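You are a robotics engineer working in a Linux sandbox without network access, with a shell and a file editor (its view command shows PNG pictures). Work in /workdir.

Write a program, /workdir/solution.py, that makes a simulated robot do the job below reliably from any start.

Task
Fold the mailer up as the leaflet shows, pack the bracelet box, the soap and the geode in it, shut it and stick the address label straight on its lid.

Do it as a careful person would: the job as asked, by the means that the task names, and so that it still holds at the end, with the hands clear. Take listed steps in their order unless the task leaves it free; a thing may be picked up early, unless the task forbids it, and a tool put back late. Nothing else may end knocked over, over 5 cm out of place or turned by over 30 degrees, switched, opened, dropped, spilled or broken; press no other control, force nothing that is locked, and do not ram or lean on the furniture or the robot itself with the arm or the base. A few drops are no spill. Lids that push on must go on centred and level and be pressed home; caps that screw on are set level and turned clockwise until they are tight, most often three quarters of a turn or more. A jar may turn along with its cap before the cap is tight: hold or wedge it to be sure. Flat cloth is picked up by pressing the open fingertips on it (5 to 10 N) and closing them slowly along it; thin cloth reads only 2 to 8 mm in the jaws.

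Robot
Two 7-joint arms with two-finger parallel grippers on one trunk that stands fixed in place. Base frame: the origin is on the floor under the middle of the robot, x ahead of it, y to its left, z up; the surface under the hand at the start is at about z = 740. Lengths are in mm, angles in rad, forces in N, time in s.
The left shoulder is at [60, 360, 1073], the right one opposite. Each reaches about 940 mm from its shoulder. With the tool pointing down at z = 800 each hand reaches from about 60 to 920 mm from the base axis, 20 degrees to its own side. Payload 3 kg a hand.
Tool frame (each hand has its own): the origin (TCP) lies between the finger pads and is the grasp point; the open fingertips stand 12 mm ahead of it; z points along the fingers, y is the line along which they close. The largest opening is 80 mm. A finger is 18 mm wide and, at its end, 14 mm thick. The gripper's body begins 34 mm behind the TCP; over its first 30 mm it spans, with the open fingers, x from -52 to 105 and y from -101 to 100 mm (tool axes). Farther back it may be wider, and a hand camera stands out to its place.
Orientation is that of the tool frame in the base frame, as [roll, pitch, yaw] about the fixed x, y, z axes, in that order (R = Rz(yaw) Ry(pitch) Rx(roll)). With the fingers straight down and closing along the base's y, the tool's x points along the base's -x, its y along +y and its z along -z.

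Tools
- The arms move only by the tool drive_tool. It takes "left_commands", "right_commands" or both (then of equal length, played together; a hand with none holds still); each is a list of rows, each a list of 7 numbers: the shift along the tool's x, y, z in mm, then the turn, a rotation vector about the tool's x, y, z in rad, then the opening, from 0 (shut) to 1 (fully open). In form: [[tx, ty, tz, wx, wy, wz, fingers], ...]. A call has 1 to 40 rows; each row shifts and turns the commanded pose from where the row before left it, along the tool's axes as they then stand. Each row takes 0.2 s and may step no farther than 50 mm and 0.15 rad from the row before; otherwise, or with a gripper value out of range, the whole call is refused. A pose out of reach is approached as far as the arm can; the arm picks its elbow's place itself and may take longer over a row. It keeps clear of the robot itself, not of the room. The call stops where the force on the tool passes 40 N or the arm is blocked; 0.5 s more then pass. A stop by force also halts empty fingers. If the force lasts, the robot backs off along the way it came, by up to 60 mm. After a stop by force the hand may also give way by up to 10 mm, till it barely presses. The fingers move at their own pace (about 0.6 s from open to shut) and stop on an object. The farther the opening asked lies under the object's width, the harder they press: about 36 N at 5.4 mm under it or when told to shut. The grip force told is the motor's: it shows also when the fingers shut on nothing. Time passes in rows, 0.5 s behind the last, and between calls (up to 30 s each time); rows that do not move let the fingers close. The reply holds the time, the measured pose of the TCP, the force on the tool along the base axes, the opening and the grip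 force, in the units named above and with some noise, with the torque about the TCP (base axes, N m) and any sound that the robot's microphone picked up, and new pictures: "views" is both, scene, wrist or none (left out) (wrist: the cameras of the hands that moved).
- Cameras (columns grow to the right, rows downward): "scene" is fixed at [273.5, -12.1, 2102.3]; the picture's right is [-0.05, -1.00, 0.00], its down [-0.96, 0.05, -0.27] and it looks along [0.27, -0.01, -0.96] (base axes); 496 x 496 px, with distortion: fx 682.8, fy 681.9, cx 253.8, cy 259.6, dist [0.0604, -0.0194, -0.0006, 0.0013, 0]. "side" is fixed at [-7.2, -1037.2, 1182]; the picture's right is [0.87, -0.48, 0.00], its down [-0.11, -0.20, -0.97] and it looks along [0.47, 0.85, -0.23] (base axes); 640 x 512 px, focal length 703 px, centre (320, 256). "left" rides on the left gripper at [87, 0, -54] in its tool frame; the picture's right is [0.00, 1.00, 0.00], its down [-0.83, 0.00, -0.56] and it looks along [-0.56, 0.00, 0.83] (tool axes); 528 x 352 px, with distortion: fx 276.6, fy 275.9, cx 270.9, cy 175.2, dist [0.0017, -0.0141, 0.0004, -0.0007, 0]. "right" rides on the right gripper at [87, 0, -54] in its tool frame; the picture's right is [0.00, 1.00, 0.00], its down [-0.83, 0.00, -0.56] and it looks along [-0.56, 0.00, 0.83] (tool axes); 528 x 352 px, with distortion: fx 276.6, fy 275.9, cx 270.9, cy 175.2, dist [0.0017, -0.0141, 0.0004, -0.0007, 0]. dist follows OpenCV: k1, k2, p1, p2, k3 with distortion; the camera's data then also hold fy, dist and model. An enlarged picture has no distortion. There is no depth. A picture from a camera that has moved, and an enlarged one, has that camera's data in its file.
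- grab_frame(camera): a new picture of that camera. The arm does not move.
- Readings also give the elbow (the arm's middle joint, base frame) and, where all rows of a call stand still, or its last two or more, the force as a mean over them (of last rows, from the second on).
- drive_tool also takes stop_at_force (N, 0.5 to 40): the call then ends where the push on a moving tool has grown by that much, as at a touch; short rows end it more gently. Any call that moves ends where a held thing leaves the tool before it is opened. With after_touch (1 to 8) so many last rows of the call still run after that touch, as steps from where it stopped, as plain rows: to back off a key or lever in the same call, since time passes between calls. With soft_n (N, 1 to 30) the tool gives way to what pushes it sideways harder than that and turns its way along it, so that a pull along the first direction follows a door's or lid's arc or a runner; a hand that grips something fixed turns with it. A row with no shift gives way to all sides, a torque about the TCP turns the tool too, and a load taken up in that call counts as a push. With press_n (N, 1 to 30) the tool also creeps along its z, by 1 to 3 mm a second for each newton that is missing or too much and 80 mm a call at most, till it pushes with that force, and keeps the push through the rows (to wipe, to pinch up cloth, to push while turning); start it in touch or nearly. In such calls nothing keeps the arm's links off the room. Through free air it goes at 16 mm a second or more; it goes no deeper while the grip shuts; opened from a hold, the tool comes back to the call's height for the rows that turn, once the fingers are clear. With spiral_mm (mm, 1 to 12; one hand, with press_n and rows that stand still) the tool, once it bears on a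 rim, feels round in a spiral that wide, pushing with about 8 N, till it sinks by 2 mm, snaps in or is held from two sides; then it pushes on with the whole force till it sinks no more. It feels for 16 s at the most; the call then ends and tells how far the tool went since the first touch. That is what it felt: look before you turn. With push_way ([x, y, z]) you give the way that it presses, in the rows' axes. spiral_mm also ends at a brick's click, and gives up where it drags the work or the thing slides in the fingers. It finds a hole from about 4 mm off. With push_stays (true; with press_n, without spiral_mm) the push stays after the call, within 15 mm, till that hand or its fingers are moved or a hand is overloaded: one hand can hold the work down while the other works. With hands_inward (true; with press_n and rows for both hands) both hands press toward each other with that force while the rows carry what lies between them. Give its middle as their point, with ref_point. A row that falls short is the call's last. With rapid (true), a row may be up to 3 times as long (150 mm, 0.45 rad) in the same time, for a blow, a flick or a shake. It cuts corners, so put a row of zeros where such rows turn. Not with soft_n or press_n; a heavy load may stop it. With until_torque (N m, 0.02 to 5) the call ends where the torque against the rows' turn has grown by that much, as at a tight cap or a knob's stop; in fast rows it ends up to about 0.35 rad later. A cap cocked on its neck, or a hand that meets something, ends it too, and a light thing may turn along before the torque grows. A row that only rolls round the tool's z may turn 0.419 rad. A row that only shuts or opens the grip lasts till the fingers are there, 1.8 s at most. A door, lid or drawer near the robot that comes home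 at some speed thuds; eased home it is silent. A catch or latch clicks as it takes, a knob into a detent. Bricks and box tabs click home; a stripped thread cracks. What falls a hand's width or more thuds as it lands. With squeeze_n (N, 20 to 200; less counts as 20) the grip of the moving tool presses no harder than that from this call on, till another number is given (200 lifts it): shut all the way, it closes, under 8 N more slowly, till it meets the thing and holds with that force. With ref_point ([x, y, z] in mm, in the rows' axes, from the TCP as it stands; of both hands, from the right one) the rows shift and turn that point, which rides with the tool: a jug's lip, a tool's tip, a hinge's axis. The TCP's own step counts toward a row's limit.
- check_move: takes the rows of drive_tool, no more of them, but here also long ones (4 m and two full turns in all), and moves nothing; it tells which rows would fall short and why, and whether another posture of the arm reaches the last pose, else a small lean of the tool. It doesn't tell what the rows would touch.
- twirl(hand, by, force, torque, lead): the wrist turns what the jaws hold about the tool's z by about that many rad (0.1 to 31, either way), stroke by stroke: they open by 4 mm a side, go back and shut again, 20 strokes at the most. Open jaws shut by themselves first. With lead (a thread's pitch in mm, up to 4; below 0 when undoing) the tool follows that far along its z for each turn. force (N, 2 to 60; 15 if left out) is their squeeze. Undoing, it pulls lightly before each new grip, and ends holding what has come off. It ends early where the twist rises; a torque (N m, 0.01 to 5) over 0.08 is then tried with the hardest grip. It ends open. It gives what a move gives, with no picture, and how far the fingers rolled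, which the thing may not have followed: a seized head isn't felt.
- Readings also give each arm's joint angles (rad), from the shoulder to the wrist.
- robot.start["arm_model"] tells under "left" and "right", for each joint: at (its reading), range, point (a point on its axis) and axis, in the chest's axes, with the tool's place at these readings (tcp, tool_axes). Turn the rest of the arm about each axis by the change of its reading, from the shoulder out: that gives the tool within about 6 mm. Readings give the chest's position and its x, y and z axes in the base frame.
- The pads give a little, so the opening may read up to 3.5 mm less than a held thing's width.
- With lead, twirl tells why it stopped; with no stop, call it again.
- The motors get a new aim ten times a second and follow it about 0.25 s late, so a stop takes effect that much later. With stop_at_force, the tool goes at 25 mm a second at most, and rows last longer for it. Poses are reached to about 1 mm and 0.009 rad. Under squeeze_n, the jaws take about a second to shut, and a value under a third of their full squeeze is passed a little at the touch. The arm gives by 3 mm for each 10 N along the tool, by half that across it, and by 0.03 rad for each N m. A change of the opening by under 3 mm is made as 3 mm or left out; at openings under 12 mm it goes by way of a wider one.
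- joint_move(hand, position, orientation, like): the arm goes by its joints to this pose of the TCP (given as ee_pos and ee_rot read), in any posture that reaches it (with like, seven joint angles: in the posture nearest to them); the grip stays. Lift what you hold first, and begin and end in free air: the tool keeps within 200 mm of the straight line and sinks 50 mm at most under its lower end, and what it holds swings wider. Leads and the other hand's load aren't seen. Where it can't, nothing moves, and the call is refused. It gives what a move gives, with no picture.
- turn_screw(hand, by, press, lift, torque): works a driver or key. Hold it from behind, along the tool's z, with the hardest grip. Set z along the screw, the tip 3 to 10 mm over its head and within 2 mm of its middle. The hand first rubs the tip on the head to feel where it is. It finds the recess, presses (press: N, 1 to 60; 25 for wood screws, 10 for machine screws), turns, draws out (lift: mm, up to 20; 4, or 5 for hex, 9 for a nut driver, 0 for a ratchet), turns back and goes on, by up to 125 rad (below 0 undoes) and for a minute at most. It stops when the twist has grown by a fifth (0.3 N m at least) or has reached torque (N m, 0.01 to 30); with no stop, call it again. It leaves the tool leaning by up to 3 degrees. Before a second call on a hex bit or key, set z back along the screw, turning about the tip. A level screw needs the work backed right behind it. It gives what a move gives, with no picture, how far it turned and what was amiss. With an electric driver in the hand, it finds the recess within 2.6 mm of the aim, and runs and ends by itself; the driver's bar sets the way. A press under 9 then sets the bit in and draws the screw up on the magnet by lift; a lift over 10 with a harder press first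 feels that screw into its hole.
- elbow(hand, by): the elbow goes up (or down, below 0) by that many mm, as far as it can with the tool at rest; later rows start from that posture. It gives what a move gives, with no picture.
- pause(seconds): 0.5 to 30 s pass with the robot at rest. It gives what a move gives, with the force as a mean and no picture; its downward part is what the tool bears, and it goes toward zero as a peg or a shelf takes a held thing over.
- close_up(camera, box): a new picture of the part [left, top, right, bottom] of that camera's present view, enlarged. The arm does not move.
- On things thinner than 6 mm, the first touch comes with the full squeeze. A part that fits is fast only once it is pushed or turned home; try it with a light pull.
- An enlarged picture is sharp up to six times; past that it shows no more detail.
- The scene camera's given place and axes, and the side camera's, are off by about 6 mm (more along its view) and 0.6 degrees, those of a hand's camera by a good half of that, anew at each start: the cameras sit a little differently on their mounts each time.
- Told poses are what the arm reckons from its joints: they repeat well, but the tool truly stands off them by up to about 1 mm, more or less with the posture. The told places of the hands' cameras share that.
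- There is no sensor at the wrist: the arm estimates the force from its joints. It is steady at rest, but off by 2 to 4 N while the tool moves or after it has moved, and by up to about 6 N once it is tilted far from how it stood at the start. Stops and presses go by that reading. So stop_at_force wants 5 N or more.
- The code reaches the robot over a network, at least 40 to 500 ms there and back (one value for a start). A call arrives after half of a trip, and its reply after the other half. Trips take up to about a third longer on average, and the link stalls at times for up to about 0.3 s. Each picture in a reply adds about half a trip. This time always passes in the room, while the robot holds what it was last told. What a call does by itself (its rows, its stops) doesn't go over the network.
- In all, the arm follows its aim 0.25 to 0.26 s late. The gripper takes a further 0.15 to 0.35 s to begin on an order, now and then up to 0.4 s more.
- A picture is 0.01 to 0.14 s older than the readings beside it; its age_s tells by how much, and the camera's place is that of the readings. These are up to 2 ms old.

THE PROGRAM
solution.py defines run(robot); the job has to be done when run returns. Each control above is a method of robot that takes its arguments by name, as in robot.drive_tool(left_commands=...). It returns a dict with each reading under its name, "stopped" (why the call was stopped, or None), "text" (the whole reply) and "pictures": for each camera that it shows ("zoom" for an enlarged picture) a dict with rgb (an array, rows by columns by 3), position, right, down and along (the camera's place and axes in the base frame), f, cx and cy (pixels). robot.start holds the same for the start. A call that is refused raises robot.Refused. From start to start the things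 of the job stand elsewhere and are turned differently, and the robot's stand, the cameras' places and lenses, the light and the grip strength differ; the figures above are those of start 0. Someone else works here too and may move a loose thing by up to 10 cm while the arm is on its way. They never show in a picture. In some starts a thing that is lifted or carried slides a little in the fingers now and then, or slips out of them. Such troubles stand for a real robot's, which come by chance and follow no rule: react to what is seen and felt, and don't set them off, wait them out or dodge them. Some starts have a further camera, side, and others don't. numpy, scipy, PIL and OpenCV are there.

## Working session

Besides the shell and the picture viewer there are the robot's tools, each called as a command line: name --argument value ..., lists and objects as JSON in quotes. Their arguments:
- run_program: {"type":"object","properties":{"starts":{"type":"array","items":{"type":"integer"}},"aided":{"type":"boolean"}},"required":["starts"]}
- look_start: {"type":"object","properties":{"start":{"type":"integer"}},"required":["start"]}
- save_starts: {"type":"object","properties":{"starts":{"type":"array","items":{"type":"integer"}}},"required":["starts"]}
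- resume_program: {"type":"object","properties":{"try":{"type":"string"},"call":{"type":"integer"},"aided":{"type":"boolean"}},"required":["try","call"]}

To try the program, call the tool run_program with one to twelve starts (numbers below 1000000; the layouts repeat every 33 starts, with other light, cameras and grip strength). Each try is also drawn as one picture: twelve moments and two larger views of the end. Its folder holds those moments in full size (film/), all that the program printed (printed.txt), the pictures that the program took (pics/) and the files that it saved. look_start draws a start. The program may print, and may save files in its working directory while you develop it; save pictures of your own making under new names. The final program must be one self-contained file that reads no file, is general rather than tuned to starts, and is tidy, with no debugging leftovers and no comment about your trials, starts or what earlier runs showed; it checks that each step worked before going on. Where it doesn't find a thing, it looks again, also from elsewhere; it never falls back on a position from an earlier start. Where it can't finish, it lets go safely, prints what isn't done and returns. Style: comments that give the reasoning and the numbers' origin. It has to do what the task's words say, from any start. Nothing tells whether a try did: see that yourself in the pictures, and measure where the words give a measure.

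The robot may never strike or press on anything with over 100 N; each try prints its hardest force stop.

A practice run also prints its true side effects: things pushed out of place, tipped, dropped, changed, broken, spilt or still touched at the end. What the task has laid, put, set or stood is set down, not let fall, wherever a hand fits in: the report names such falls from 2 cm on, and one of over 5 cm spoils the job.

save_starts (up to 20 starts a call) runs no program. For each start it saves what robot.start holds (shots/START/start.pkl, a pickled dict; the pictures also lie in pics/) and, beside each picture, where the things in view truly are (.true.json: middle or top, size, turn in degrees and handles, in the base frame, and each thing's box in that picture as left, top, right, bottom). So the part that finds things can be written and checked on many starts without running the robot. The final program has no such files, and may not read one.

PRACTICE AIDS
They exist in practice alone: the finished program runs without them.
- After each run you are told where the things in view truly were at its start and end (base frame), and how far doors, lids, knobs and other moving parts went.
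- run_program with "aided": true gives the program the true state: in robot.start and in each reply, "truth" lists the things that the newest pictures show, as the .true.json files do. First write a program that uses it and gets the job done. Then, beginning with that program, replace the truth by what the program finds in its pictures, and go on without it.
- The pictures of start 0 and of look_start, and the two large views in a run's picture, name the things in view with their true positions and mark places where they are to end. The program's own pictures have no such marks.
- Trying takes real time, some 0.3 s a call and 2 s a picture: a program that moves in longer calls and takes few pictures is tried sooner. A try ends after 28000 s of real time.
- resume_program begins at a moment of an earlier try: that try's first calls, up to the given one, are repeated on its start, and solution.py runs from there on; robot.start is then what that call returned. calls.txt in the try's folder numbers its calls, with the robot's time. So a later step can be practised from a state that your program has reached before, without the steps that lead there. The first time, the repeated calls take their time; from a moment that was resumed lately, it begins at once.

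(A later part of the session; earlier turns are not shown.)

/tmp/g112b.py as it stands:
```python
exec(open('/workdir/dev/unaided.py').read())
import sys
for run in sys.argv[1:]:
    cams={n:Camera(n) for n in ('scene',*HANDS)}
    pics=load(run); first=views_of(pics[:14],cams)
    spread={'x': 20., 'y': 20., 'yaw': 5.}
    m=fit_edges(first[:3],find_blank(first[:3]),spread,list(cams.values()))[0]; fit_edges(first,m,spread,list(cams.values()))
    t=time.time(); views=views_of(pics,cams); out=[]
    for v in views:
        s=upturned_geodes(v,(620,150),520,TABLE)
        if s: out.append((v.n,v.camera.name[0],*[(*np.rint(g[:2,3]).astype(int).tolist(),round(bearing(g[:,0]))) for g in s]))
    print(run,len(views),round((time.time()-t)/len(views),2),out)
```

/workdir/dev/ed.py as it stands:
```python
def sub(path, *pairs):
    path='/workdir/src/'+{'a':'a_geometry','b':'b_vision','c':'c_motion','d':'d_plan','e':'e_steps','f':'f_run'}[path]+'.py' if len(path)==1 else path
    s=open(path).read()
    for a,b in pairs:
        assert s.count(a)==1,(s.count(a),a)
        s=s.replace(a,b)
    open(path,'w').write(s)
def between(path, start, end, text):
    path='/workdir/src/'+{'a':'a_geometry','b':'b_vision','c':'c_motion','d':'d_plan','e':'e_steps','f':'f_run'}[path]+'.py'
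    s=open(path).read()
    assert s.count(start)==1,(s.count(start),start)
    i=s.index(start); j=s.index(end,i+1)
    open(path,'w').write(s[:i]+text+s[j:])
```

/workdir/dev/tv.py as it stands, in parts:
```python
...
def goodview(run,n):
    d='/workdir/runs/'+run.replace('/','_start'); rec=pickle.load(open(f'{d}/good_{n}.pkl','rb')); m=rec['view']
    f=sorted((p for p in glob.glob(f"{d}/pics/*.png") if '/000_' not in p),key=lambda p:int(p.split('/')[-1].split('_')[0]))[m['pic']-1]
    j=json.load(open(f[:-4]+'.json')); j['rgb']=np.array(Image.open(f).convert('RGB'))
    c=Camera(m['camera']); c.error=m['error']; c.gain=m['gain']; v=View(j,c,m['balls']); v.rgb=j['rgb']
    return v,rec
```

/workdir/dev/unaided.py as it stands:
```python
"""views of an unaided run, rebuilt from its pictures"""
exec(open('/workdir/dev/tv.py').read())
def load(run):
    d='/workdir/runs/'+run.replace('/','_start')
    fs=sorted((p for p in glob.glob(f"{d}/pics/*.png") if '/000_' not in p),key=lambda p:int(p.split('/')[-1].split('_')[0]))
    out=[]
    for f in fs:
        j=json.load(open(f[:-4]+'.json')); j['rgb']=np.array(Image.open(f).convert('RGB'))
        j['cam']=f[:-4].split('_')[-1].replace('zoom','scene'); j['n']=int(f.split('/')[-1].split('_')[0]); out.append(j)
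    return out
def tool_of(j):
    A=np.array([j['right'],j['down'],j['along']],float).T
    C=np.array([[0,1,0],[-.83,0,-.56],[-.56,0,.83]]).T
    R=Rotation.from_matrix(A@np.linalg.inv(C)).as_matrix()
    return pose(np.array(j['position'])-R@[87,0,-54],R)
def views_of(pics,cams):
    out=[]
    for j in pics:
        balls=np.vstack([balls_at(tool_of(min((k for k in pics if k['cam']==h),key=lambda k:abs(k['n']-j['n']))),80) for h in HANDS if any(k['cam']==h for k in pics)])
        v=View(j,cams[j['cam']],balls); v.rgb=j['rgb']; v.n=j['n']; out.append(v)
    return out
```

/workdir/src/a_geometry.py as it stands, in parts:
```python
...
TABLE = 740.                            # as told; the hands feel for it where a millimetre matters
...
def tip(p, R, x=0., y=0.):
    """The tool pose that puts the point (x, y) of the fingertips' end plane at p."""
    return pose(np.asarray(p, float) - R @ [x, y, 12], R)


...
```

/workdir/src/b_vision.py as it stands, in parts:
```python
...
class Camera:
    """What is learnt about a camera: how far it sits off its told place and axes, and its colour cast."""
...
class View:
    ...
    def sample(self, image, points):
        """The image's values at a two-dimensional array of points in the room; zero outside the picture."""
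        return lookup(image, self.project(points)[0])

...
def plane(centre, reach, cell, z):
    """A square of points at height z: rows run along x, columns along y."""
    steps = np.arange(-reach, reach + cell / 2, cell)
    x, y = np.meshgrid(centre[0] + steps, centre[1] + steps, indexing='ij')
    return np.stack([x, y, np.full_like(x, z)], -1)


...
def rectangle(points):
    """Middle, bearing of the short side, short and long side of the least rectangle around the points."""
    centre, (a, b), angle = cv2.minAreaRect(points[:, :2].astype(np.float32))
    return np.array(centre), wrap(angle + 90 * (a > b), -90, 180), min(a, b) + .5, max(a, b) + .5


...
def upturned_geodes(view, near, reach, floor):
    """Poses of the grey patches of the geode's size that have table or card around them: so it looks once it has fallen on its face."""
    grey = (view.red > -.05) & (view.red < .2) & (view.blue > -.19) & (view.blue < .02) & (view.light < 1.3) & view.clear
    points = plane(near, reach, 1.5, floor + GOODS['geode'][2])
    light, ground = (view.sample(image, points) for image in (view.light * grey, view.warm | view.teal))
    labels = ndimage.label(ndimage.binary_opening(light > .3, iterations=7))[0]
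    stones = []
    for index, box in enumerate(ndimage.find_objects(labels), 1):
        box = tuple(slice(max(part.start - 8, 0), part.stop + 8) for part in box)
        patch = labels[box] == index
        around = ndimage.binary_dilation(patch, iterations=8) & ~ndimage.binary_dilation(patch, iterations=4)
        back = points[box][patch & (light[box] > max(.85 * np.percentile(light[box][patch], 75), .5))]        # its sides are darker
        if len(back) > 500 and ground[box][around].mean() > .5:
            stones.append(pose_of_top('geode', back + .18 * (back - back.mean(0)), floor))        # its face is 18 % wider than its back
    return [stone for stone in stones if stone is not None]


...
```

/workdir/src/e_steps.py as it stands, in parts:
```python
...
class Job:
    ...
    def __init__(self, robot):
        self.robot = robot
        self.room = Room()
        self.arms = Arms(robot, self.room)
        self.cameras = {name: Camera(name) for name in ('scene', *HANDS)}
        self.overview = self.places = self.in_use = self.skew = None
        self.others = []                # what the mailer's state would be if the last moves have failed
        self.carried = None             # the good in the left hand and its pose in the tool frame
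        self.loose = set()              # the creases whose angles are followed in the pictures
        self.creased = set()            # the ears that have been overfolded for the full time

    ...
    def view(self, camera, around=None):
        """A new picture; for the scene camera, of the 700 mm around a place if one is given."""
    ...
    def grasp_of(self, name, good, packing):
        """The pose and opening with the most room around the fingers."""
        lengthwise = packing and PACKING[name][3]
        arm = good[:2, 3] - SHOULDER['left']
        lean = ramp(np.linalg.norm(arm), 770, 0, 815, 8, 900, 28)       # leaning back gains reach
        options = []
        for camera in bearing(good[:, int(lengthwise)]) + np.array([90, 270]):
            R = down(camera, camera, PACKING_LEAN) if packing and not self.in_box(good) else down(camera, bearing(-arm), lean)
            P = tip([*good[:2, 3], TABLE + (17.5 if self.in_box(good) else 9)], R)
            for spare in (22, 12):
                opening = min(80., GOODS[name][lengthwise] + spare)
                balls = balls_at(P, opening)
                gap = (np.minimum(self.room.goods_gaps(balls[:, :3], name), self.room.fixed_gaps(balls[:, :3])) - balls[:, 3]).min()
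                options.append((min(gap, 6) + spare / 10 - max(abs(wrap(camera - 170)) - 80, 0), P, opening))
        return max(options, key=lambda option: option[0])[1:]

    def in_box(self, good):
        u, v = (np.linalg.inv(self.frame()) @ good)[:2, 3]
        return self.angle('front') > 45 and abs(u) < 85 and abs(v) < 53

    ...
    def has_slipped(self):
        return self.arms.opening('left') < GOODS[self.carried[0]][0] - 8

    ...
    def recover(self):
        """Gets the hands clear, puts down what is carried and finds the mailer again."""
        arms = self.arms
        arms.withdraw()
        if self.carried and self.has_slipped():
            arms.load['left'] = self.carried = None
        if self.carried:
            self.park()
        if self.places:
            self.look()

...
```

```bash
cd /workdir; grep -v "grab_frame\|close_up\|CHECK" runs/119_start112/log.txt | cut -c1-210 | head -80; ls runs/119_start112/good_*; cat > /tmp/v.py <<'E'
exec(open('/workdir/dev/tv.py').read())
ns=sorted(int(f.split('_')[-1][:-4]) for f in glob.glob('/workdir/runs/119_start112/good_*'))
ims=[]
for n in ns[-6:]:
    v,rec=goodview('119/112',n); ims.append(cv2.resize(v.rgb,(528,352)))
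    pts=plane(rec['truth']['centre'][:2],12,2.,TABLE+21)
    q=lambda a:np.percentile(v.sample(a,pts),[5,50,95]).round(2).tolist()
    print(n,v.camera.name,rec['truth']['centre'],'red',q(v.red),'blue',q(v.blue),'light',q(v.light))
ims+=[ims[0]*0]*(-len(ims)%3)
Image.fromarray(np.vstack([np.hstack(ims[i:i+3]) for i in range(0,len(ims),3)])).save('/tmp/t.png')
E
python3 /tmp/v.py
```

```text
668 1039s  pause |l [ 543.4  281.7 1049. ] F[-2 -3  0] o79.6 e9f |r [ 543.1  -98.7 1048.6] F[ 1  0 -1] o80.0 e3f
==== 16 pack the geode (from call 669, 1039 s, real 0 s)
671 1040s pack:1601>stand_by:1403 travel 1 |r [ 542.3  -97.8 1049.7] F[ 0  0 -2] o80.0
673 1043s pack:1603>seek_good:1499>scan:1431 travel 13 |l [ 429.8  330.2 1072.7] F[-2 -2 -1] o79.6 e-13f |r [ 430.4 -330.6 1071.5] F[1 2 1] o80.0 e29f
   GOOD geode None ([657.0, 321.0, 749.0], -147.0, 180)
678 1048s pack:1609>move_box:1774 travel 17 |l [ 604.9  322.4 1061.6] F[-3 -2 -1] o79.6 e-0 |r [517.3  68.1 844.1] F[0 0 0] o60.0 e-69
679 1050s pack:1609>move_box:1775 move 7 |r [519.3  66.9 795.7] F[1 1 0] o60.0 e-91
680 1054s pack:1609>move_box:1776 grip 1 |r [519.4  66.8 795.7] F[1 1 0] o2.8
681 1056s pack:1609>move_box:1781 move 5 |r [518.9  25.  795.3] F[0 1 0] o2.8
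682 1058s pack:1609>move_box:1782 grip 1 |r [519.   25.  795.4] F[0 1 0] o59.9
683 1059s pack:1609>move_box:1783 move 5 |r [518.6  25.  845.2] F[ 0  1 -1] o59.9
685 1067s pack:1609>move_box:1784>look:1417>stand_by:1403 travel 34 |l [ 542.4  239.7 1048.9] F[-2 -2 -1] o79.6 e-0f |r [ 540.9 -140.3 1049.4] F[-1  1 -1] o79.9 e15f
686 1068s pack:1609>move_box:1784>look:1417>stand_by:1406 straighten joint_move |r [ 540.9 -140.5 1049.2] F[-1  1 -1] o79.9 e10f
   LOOK x=574(+0.9) y=52(+1.9) yaw=-91 F=90 B=90 L=-22 T=19 lbe=90 lfe=90 lo=90 lt=93(+3.5) li=87 rbe=90 rfe=90 ro=90 rt=93 ri=87  [0.2s 0.95]
691 1074s pack:1610>take:1525>sight:1511 travel 18 |l [652.1 319.7 880.5] F[-4 -4  0] o79.6 e-20
   GOOD geode (array([655.7, 321.3]), 46) ([657.0, 321.0, 749.0], -147.0, 180)
694 1077s pack:1610>take:1528 travel 8 |l [653.8 319.1 796.2] F[-3 -1  2] o79.6 e-39
696 1079s pack:1610>take:1534 move 8 |l [654.2 319.3 761. ] F[-2 -1  1] o79.6 e-43
697 1081s pack:1610>take:1535 grip 1 |l [654.5 319.5 762.5] F[-5 -3  2] o52.6
698 1082s pack:1610>take:1542 move 5 |l [654.  318.8 780.8] F[-3 -1  0] o42.7 STOP stopped in row 3 (left hand): the held thing left the tool; the commanded pose is now the 
   TROUBLE the thing slipped out of the fingers
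699 1083s recover:2209 withdraw pause |l [653.9 318.8 780.7] F[-3 -2  0] o12.8 e-41 |r [ 540.9 -140.3 1049.4] F[ 1  1 -1] o79.9 e10f
700 1086s recover:2209 withdraw 11 |l [647.3 312.7 835. ] F[-2 -1 -2] o0.0 e-37
702 1093s recover:2215>look:1417>stand_by:1403 travel 32 |l [ 542.2  241.2 1049.3] F[-3 -2 -1] o79.6 e-2f |r [ 543.  -138.7 1049.6] F[0 1 0] o79.9 e9f
703 1094s recover:2215>look:1417>stand_by:1406 straighten joint_move |r [ 543.  -138.7 1049.5] F[0 1 0] o79.9 e9f
   LOOK x=574 y=52(+1.8) yaw=-91 F=90 B=90 L=-22 T=18 lbe=90 lfe=90 lo=90 lt=93(+3.5) li=87 rbe=90 rfe=90 ro=90 rt=93 ri=87  [0.2s 0.95]
708 1096s pack:1601>stand_by:1403 travel 1 |r [ 543.  -138.7 1049.5] F[0 1 0] o79.9
709 1097s pack:1601>stand_by:1406 straighten joint_move |r [ 543.  -138.7 1049.5] F[0 1 0] o79.9 e9f
711 1101s pack:1603>seek_good:1499>scan:1431 travel 13 |l [ 430.5  329.8 1072.2] F[-3 -1 -1] o79.6 e-33f |r [ 429.9 -329.8 1071.9] F[0 0 0] o79.9 e35f
   GOOD geode None ([657.0, 323.0, 749.0], -149.0, 180)
716 1104s pack:1610>take:1525>sight:1511 travel 9 |l [650.8 320.8 880.7] F[-3 -2  1] o79.6 e22
   GOOD geode (array([655.6, 322.5]), 14) ([657.0, 323.0, 749.0], -149.0, 180)
719 1108s pack:1610>take:1528 travel 14 |l [653.5 322.8 796. ] F[-5 -2  0] o79.6 e51
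721 1111s pack:1610>take:1534 move 8 |l [652.1 321.5 760.7] F[-2 -2  1] o79.6 e48
722 1113s pack:1610>take:1535 grip 1 |l [653.  321.1 763.5] F[-4 -2  3] o50.9
723 1114s pack:1610>take:1542 move 5 |l [653.1 321.8 780.2] F[-2 -2 -1] o33.6 STOP stopped in row 3 (left hand): the held thing left the tool; the commanded pose is now the 
   TROUBLE the thing slipped out of the fingers
724 1115s recover:2209 withdraw pause |l [653.  321.7 780.2] F[-3 -2 -2] o4.9 e51 |r [ 429.8 -329.6 1072. ] F[-1  1 -1] o79.9 e35f
725 1118s recover:2209 withdraw 11 |l [644.6 320.  834.4] F[-2 -2  0] o0.0 e50
727 1123s recover:2215>look:1417>stand_by:1403 travel 21 |l [ 542.6  240.8 1049.8] F[-3 -1 -2] o79.7 e-55f |r [ 543.4 -139.4 1049.3] F[0 1 1] o79.9 e8f
728 1124s recover:2215>look:1417>stand_by:1403 travel joint_move |l [ 542.3  240.1 1049.7] F[-2 -2  1] o79.7 e-28f
729 1126s recover:2215>look:1417>stand_by:1403 travel joint_move |l [ 542.4  239.9 1049.5] F[-4 -2  1] o79.7 e-13f
730 1127s recover:2215>look:1417>stand_by:1406 straighten joint_move |l [ 542.2  239.6 1049.2] F[-3 -3  1] o79.7 e8f
731 1128s recover:2215>look:1417>stand_by:1406 straighten joint_move |r [ 543.1 -139.2 1049.1] F[-1  1  0] o79.9 e8f
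   LOOK x=574(+0.9) y=52(+1.9) yaw=-91 F=90 B=90 L=-22 T=18 lbe=90 lfe=90 lo=90 lt=93(+3.5) li=87 rbe=90 rfe=90 ro=90 rt=93 ri=87  [0.2s 0.95]
736 1130s pack:1601>stand_by:1403 travel 1 |r [ 543.1 -139.2 1049.1] F[-1  1  0] o79.9
737 1131s pack:1601>stand_by:1406 straighten joint_move |r [ 543.1 -139.2 1049.1] F[-1  1  0] o79.9 e8f
739 1134s pack:1603>seek_good:1499>scan:1431 travel 12 |l [ 430.4  329.9 1072. ] F[-1 -3 -1] o79.7 e-7f |r [ 429.9 -330.5 1072.5] F[ 0  2 -1] o79.9 e17f
   GOOD geode None ([660.0, 321.0, 749.0], -142.0, 180)
744 1138s pack:1610>take:1525>sight:1511 travel 9 |l [655.5 320.7 881.1] F[-5 -2 -1] o79.7 e6
   GOOD geode (array([658.9, 320.2]), 26) ([660.0, 321.0, 749.0], -142.0, 180)
747 1141s pack:1610>take:1528 travel 8 |l [656.4 319.4 796.5] F[-2 -2  1] o79.7 e16
749 1143s pack:1610>take:1534 move 8 |l [657.2 318.7 760. ] F[-2 -2  0] o79.7 e13
750 1145s pack:1610>take:1535 grip 1 |l [657.2 318.6 760.1] F[-2 -2  0] o54.8
751 1147s pack:1610>take:1542 move 5 |l [657.  319.4 809.8] F[-3 -3 -2] o54.8
753 1150s pack:1611>look:1417>stand_by:1403 travel 13 |r [ 543.3 -138.6 1048.8] F[0 0 0] o79.9 e5f
   LOOK x=575(+1.9) y=52(+2.0) yaw=-91 F=90 B=90 L=-21 T=17 lbe=90 lfe=90 lo=90 lt=93(+3.5) li=87(-2.7) rbe=90 rfe=90 ro=90 rt=93 ri=87  [0.1s 0.96]
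757 1158s pack:1615 travel 33 |l [551.2  27.3 845.6] F[-3 -1 -1] o54.8 e39
758 1162s pack:1616>put:1552 move 15 |l [553.9  27.  776.7] F[-3 -1  0] o54.8 e38
759 1163s pack:1616>put:1557 grip 1 |l [554.   27.1 776.8] F[-3 -4 -2] o62.8
760 1165s pack:1616>put:1558 move 7 |l [553.6  27.3 846.4] F[-3 -2  0] o62.8 e39
762 1168s pack:1624 travel 10 |l [581.3  26.7 952.4] F[-4 -2 -1] o79.8 e43
   GOOD geode None ([557.0, 26.0, 752.0], -169.0, 180)
   TROUBLE the geode is not seen in the box
764 1169s recover:2209 withdraw pause |l [581.2  26.6 952.2] F[-4 -2 -1] o79.8 e43 |r [ 543.3 -138.6 1049. ] F[0 1 0] o79.9 e5f
766 1172s recover:2215>look:1417>stand_by:1403 travel 12 |l [ 542.6  241.4 1049.6] F[-2 -3  0] o79.8 e-18f |r [ 543.3 -138.4 1048.9] F[1 1 0] o79.9 e5f
767 1174s recover:2215>look:1417>stand_by:1406 straighten joint_move |l [ 542.4  241.6 1049.9] F[-3 -2  0] o79.8 e7f
   LOOK x=574 y=52(+1.8) yaw=-91 F=90 B=90 L=-22 T=18 lbe=90 lfe=90 lo=90 lt=93(+3.5) li=87 rbe=90 rfe=90 ro=90 rt=93 ri=87  [0.2s 0.92]
772 1176s pack:1601>stand_by:1403 travel 1 |r [ 542.4 -138.9 1049. ] F[0 0 0] o79.9
774 1179s pack:1603>seek_good:1499>scan:1431 travel 12 |l [ 430.9  330.1 1071.9] F[-2 -3  0] o79.8 e-8f |r [ 429.9 -330.  1072.4] F[ 0  3 -1] o79.9 e20f
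779 1182s pack:1603>seek_good:1499>scan:1431 travel 5 |l [ 419.6  179.5 1071.9] F[-3 -3  1] o79.8 |r [ 419.9 -180.2 1071.8] F[0 0 0] o79.9
780 1183s pack:1603>seek_good:1499>scan:1431 travel joint_move |l [ 419.5  179.4 1072. ] F[-3 -2  0] o79.8 e-10f
785 1187s pack:1603>seek_good:1499>scan:1431 travel 10 |l [ 519.4  469.9 1071.7] F[-3 -4  0] o79.8 e37f |r [ 519.  -470.2 1073.1] F[0 2 1] o79.9 e27f
790 1190s pack:1603>seek_good:1499>scan:1431 travel 7 |l [ 600.6  259.5 1070.2] F[-3 -1  1] o79.8 e-0 |r [ 601.3 -260.  1072.4] F[ 0  2 -1] o79.9 e-1
   TROUBLE the geode is not found
794 1192s recover:2209 withdraw pause |l [ 600.5  259.8 1070.3] F[-3 -1  1] o79.8 e-1 |r [ 601.3 -260.3 1072.3] F[0 2 0] o79.9 e0
796 1196s recover:2215>look:1417>stand_by:1403 travel 13 |l [ 542.5  241.  1049.4] F[-3 -4 -1] o79.8 e14f |r [ 542.2 -138.2 1049.9] F[0 0 0] o79.9 e2f
797 1197s recover:2215>look:1417>stand_by:1406 straighten joint_move |l [ 542.5  241.2 1049.4] F[-3 -2  0] o79.8 e9f
   LOOK x=574 y=52(+1.9) yaw=-91 F=90 B=90 L=-22 T=18 lbe=90 lfe=90 lo=90 lt=93(+3.5) li=87 rbe=90 rfe=90 ro=90 rt=93 ri=87  [0.2s 0.92]
802 1199s pack:1601>stand_by:1403 travel 1 |r [ 542.7 -139.1 1048.7] F[1 1 1] o79.9
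runs/119_start112/good_676.pkl
runs/119_start112/good_692.pkl
runs/119_start112/good_714.pkl
runs/119_start112/good_717.pkl
runs/119_start112/good_742.pkl
runs/119_start112/good_745.pkl
runs/119_start112/good_763.pkl
692 left [657.0, 321.0, 749.0] red [0.08, 0.1, 0.15] blue [-0.26, -0.1, -0.06] light [0.99, 1.05, 1.1]
714 right [657.0, 323.0, 749.0] red [0.08, 0.08, 0.09] blue [-0.06, -0.06, -0.05] light [1.02, 1.05, 1.09]
717 left [657.0, 323.0, 749.0] red [0.0, 0.0, 0.0] blue [0.0, 0.0, 0.0] light [0.0, 0.0, 0.0]
742 right [660.0, 321.0, 749.0] red [0.08, 0.08, 0.09] blue [-0.06, -0.06, -0.05] light [1.02, 1.05, 1.09]
745 left [660.0, 321.0, 749.0] red [0.0, 0.0, 0.0] blue [0.0, 0.0, 0.0] light [0.0, 0.0, 0.0]
763 left [557.0, 26.0, 752.0] red [-0.68, -0.63, -0.59] blue [0.01, 0.02, 0.03] light [0.68, 0.75, 0.8]
```

View /tmp/t.png

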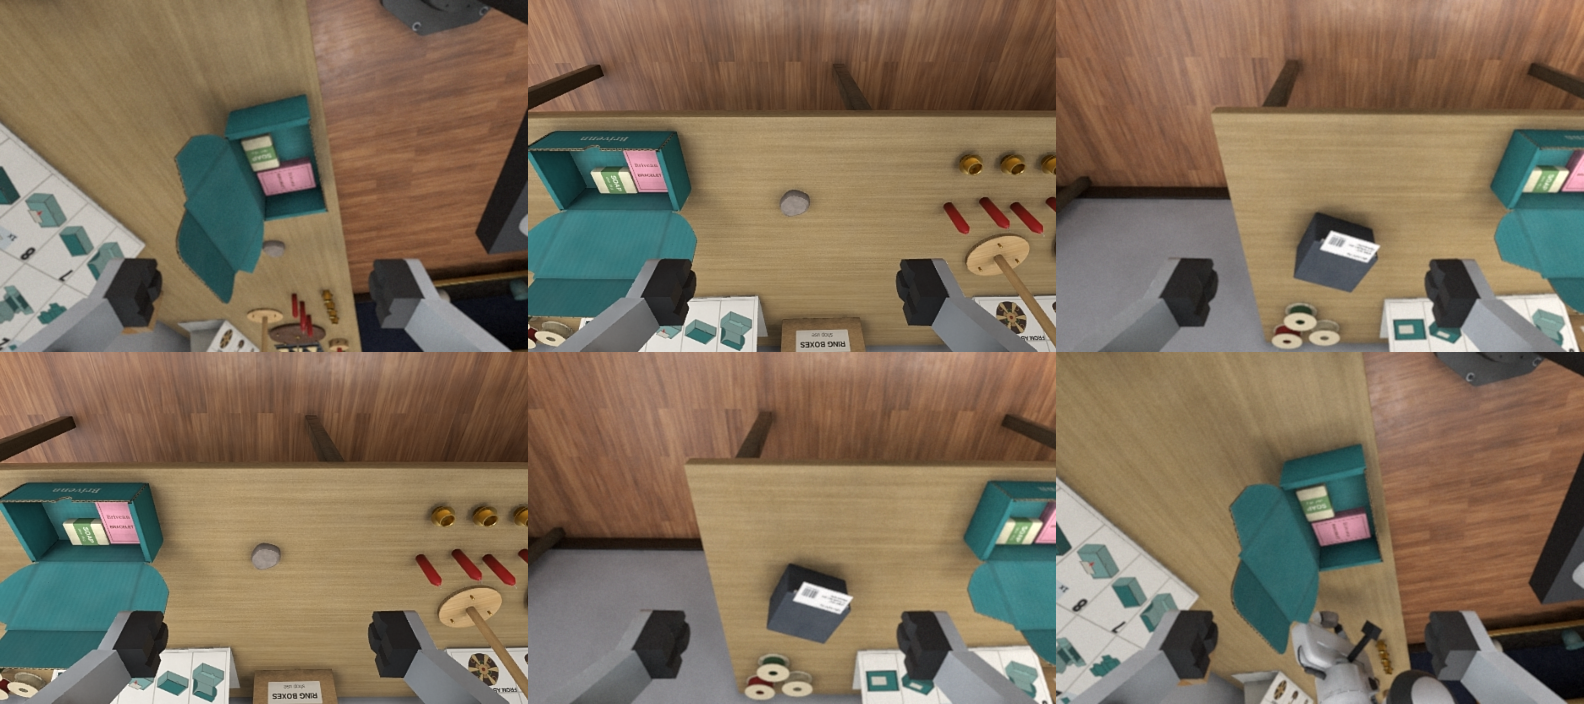

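```bash
cd /workdir && cat > /tmp/v.py <<'E'
exec(open('/workdir/dev/unaided.py').read())
rec=pickle.load(open('/workdir/runs/119_start112/good_763.pkl','rb')); m=rec['view']
pics=load('119/112'); print(len(pics),m['pic'],[(p['n'],p['cam']) for p in pics[:4]])
st=pickle.load(open('/workdir/runs/116_start112/state_16.pkl','rb')); cams={}
for n,c in st['cameras'].items(): cams[n]=Camera(n); cams[n].__dict__.update(c)
views=views_of(pics,cams); ims=[]
for v in views[m['pic']-1:m['pic']+17]:
    pts=plane((557,26),10,2.,TABLE+21)
    q=lambda a:np.percentile(v.sample(a,pts),[5,50,95]).round(2).tolist()
    print(v.n,v.camera.name,'red',q(v.red),'blue',q(v.blue),'light',q(v.light),[g[:2,3] for g in upturned_geodes(v,(557,26),150,TABLE+3)])
    ims.append(v.sample(v.rgb,plane((570,40),80,.6,TABLE+22)).astype(np.uint8))
ims+=[ims[0]*0]*(-len(ims)%6)
Image.fromarray(np.vstack([np.hstack(ims[i:i+6]) for i in range(0,len(ims),6)])).save('/tmp/t.png')
E
python3 /tmp/v.py
```

```text
62 28 [(724, 'right'), (726, 'scene'), (731, 'scene'), (732, 'left')]
813 right red [-0.69, -0.63, -0.6] blue [0.01, 0.02, 0.03] light [0.73, 0.77, 0.8] []
821 left red [0.06, 0.06, 0.07] blue [-0.07, -0.06, -0.05] light [0.8, 0.86, 0.91] []
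826 scene red [0.1, 0.1, 0.12] blue [-0.15, -0.13, -0.12] light [0.79, 0.84, 0.91] []
827 left red [0.1, 0.1, 0.11] blue [-0.14, -0.14, -0.13] light [0.8, 0.86, 0.92] []
828 right red [0.08, 0.09, 0.1] blue [-0.08, -0.07, -0.06] light [0.87, 0.93, 0.99] []
833 scene red [0.1, 0.1, 0.11] blue [-0.14, -0.13, -0.12] light [0.82, 0.9, 0.93] []
834 left red [0.07, 0.08, 0.08] blue [-0.06, -0.06, -0.05] light [0.87, 0.99, 1.06] []
835 right red [0.07, 0.08, 0.08] blue [-0.07, -0.06, -0.05] light [0.99, 1.08, 1.14] []
839 scene red [0.09, 0.1, 0.11] blue [-0.13, -0.13, -0.12] light [0.8, 0.87, 0.92] []
840 left red [0.08, 0.08, 0.08] blue [-0.07, -0.06, -0.06] light [0.92, 1.0, 1.06] []
841 right red [0.08, 0.08, 0.09] blue [-0.08, -0.07, -0.06] light [0.96, 1.04, 1.11] []
844 scene red [0.09, 0.1, 0.11] blue [-0.13, -0.11, -0.11] light [0.82, 0.89, 0.93] []
845 left red [0.08, 0.08, 0.09] blue [-0.09, -0.08, -0.08] light [0.84, 0.94, 1.0] []
846 right red [-0.61, -0.0, 0.09] blue [-0.07, -0.05, 0.02] light [0.84, 0.99, 1.08] []
849 scene red [0.09, 0.1, 0.11] blue [-0.12, -0.11, -0.1] light [0.88, 0.96, 1.0] []
850 left red [0.08, 0.09, 0.09] blue [-0.09, -0.09, -0.08] light [0.96, 1.05, 1.12] []
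851 right red [0.08, 0.08, 0.09] blue [-0.09, -0.08, -0.07] light [1.07, 1.17, 1.25] []
856 scene red [0.09, 0.11, 0.12] blue [-0.14, -0.13, -0.12] light [0.79, 0.85, 0.9] []
```

View /tmp/t.png

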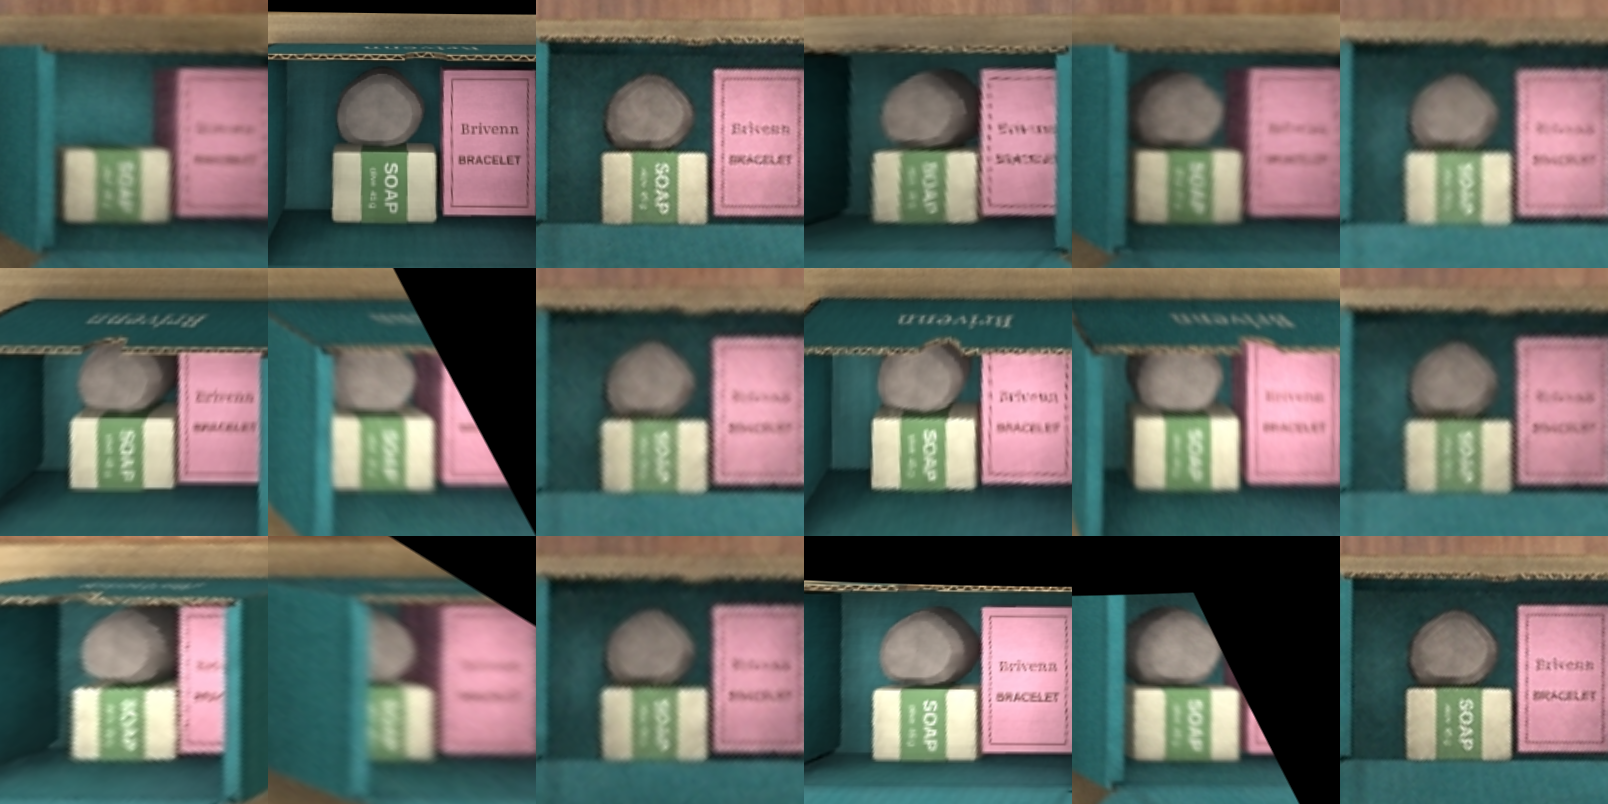

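```bash
cd /workdir && cat > /tmp/e.py <<'E'
exec(open('/workdir/dev/ed.py').read())
sub('b',("    grey = (view.red > -.05) & (view.red < .2) & (view.blue > -.19) & (view.blue < .02) & (view.light < 1.3) & view.clear\n",
"    grey = (view.red > .025) & (view.red < .17) & (np.abs(view.red + view.blue) < .08) & (view.light < 1.4) & view.clear      # wood and soap are yellower\n"),
("ground[box][around].mean() > .5","ground[box][around].mean() > .4"))
sub('e',("""            P = tip([*good[:2, 3], TABLE + (17.5 if self.in_box(good) else 9)], R)
""","""            P = tip([*good[:2, 3], TABLE + (17.5 if self.in_box(good) else height)], R)
"""),("""        options = []
        for camera in bearing""","""        height = 5.5 if name == 'geode' and name in self.fallen else 9      # on its face the geode is widest at its foot
        options = []
        for camera in bearing"""),
("""        self.loose = set()   ""","""        self.fallen = set()             # the goods that have slipped out of the fingers
        self.loose = set()   """),
("""        if self.carried and self.has_slipped():
""","""        if self.carried and self.has_slipped():
            self.fallen.add(self.carried[0])
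"""))
E
python3 /tmp/e.py; sed -i 's/^    print(v.n,v.camera.name,.*/    pts=plane((603,7),5,1.,TABLE+21); print(v.n,v.camera.name,"soap red",q(v.red),"blue",q(v.blue),[g[:2,3] for g in upturned_geodes(v,(557,26),150,TABLE+3)])/' /tmp/v.py; python3 /tmp/v.py; python3 /tmp/g112b.py 114/112 114/75 114/80 114/30 114/31 114/85 114/89 | cut -c1-1500
```

```text
62 28 [(724, 'right'), (726, 'scene'), (731, 'scene'), (732, 'left')]
813 right soap red [0.03, 0.04, 0.04] blue [-0.16, -0.15, -0.14] []
821 left soap red [0.02, 0.02, 0.03] blue [-0.15, -0.15, -0.15] []
826 scene soap red [0.05, 0.07, 0.07] blue [-0.23, -0.22, -0.21] []
827 left soap red [0.01, 0.05, 0.06] blue [-0.23, -0.22, -0.19] []
828 right soap red [0.04, 0.05, 0.05] blue [-0.17, -0.16, -0.14] []
833 scene soap red [0.03, 0.05, 0.06] blue [-0.21, -0.21, -0.19] []
834 left soap red [-0.04, 0.03, 0.03] blue [-0.14, -0.14, -0.11] []
835 right soap red [-0.01, 0.03, 0.04] blue [-0.15, -0.13, -0.11] []
839 scene soap red [0.03, 0.05, 0.05] blue [-0.22, -0.21, -0.19] []
840 left soap red [0.01, 0.04, 0.04] blue [-0.15, -0.14, -0.12] []
841 right soap red [0.04, 0.05, 0.05] blue [-0.16, -0.15, -0.15] []
844 scene soap red [0.03, 0.06, 0.06] blue [-0.21, -0.2, -0.17] []
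845 left soap red [-0.06, 0.03, 0.04] blue [-0.17, -0.15, -0.13] []
846 right soap red [-0.8, -0.77, -0.74] blue [0.0, 0.01, 0.02] []
849 scene soap red [0.03, 0.05, 0.06] blue [-0.21, -0.2, -0.18] []
850 left soap red [0.01, 0.04, 0.05] blue [-0.18, -0.17, -0.14] []
851 right soap red [0.04, 0.04, 0.05] blue [-0.17, -0.17, -0.16] []
856 scene soap red [0.06, 0.06, 0.07] blue [-0.23, -0.22, -0.21] []
114/112 148 0.06 [(12, 'r', (223, 566, 30)), (591, 's', (654, 321, 18)), (592, 'l', (653, 321, 18)), (593, 'r', (650, 321, -22)), (598, 's', (654, 321, 18)), (599, 'l', (654, 321, 44)), (605, 's', (655, 319, 16)), (606, 'l', (655, 319, 56)), (610, 's', (654, 321, 14)), (611, 'l', (655, 323, 18)), (615, 's', (654, 319, 20)), (616, 'l', (655, 322, 12)), (622, 's', (656, 320, 16)), (623, 'l', (653, 322, 18)), (624, 'r', (650, 321, -24)), (629, 's', (654, 319, 18)), (630, 'l', (653, 322, 0)), (635, 's', (655, 320, 0)), (636, 'l', (654, 321, 20)), (640, 's', (654, 321, 0)), (641, 'l', (654, 324, 16)), (645, 's', (654, 321, 0)), (646, 'l', (656, 322, 16)), (652, 's', (656, 320, 16)), (653, 'l', (653, 321, 18)), (654, 'r', (650, 320, -18)), (659, 's', (654, 320, 16)), (660, 'l', (654, 322, 0)), (665, 's', (656, 320, 14)), (666, 'l', (655, 320, 18)), (670, 's', (654, 321, 16)), (671, 'l', (654, 325, 18)), (675, 's', (656, 321, 18)), (676, 'l', (656, 322, 16)), (682, 's', (654, 320, 16)), (683, 'l', (653, 321, 34)), (684, 'r', (651, 322, -22)), (689, 's', (654, 320, 16)), (690, 'l', (653, 322, 0)), (696, 's', (656, 320, 16)), (697, 'l', (654, 320, 18)), (701, 's', (654, 320, 16)), (702, 'l', (656, 323, 20)), (706, 's', (658, 320, 54)), (707, 'l', (653, 320, 18)), (713, 's', (656, 321, 16)), (714, 'l', (653, 320, 18)), (715, 'r', (651, 322, -22)), (719, 's', (655, 320, 16)), (720, 'l',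 (653, 321, 18)), (721, 'r', (653, 321, -22))]
114/75 119 0.05 []
114/80 116 0.05 [(257, 'l', (698, -352, -38))]
114/30 116 0.05 [(686, 's', (975, 308, 4))]
114/31 117 0.05 [(579, 's', (310, 291, 30))]
114/85 121 0.05 [(177, 'r', (1058, 638, -12)), (753, 'r', (1042, 642, -38)), (802, 'r', (1055, 632, -10))]
114/89 116 0.05 []
```

```bash
cd /workdir && cat >> /tmp/v.py <<'E'
ims=[]
for view in views[m['pic']:m['pic']+12]:
    grey = (view.red > .025) & (view.red < .17) & (np.abs(view.red + view.blue) < .08) & (view.light < 1.4) & view.clear
    points = plane((557,26), 70, 1.5, TABLE+22)
    light, ground = (view.sample(image, points) for image in (view.light * grey, view.warm | view.teal))
    labels = ndimage.label(ndimage.binary_opening(light > .3, iterations=7))[0]
    im=np.zeros((*light.shape,3),np.uint8); im[...,0]=100*(light>.3); im[...,2]=200*ground
    for index in range(1,labels.max()+1):
        patch = labels == index
        around = ndimage.binary_dilation(patch, iterations=8) & ~ndimage.binary_dilation(patch, iterations=4)
        top=patch & (light > max(.85 * np.percentile(light[patch], 75), .5)); im[top]=255
        print(view.n,view.camera.name,patch.sum(),top.sum(),ground[around].mean().round(2),rectangle(points[top]))
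    ims.append(cv2.resize(im,None,fx=2.5,fy=2.5,interpolation=cv2.INTER_NEAREST))
Image.fromarray(np.vstack([np.hstack(ims[i:i+6]) for i in range(0,len(ims),6)])).save('/tmp/t.png')
E
python3 /tmp/v.py | tail -14
```

```text
851 right soap red [0.04, 0.04, 0.05] blue [-0.17, -0.17, -0.16] []
856 scene soap red [0.06, 0.06, 0.07] blue [-0.23, -0.22, -0.21] []
821 left 723 484 0.64 (array([557.1,  27.4]), -5.710594177246094, 33.78399658203125, 40.50049591064453)
826 scene 693 464 0.71 (array([558.5,  29.3]), -6.340187072753906, 31.31039810180664, 39.7584114074707)
827 left 735 446 0.49 (array([557.9,  29.6]), -5.710594177246094, 31.99292755126953, 39.007938385009766)
828 right 750 449 0.44 (array([556.8,  29.5]), 0.0, 32.0, 39.5)
833 scene 623 462 0.55 (array([557.8,  28.7]), -5.194427490234375, 32.00644302368164, 40.833675384521484)
834 left 713 450 0.44 (array([556.8,  29.5]), 0.0, 32.0, 39.5)
835 right 599 457 0.39 (array([556.8,  25.8]), 0.0, 32.0, 38.0)
839 scene 635 466 0.58 (array([559.1,  29.3]), 60.945396423339844, 36.04906463623047, 37.21460723876953)
840 left 705 479 0.51 (array([559.8,  29. ]), -35.53767776489258, 36.246150970458984, 37.64112091064453)
841 right 652 454 0.44 (array([556.8,  27.2]), 0.0, 32.0, 38.0)
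844 scene 617 469 0.57 (array([558. ,  28.1]), -18.434951782226562, 34.6525993347168, 37.97298812866211)
845 left 741 398 0.29 (array([560.5,  30.9]), -11.309928894042969, 29.917417526245117, 36.09507369995117)
```

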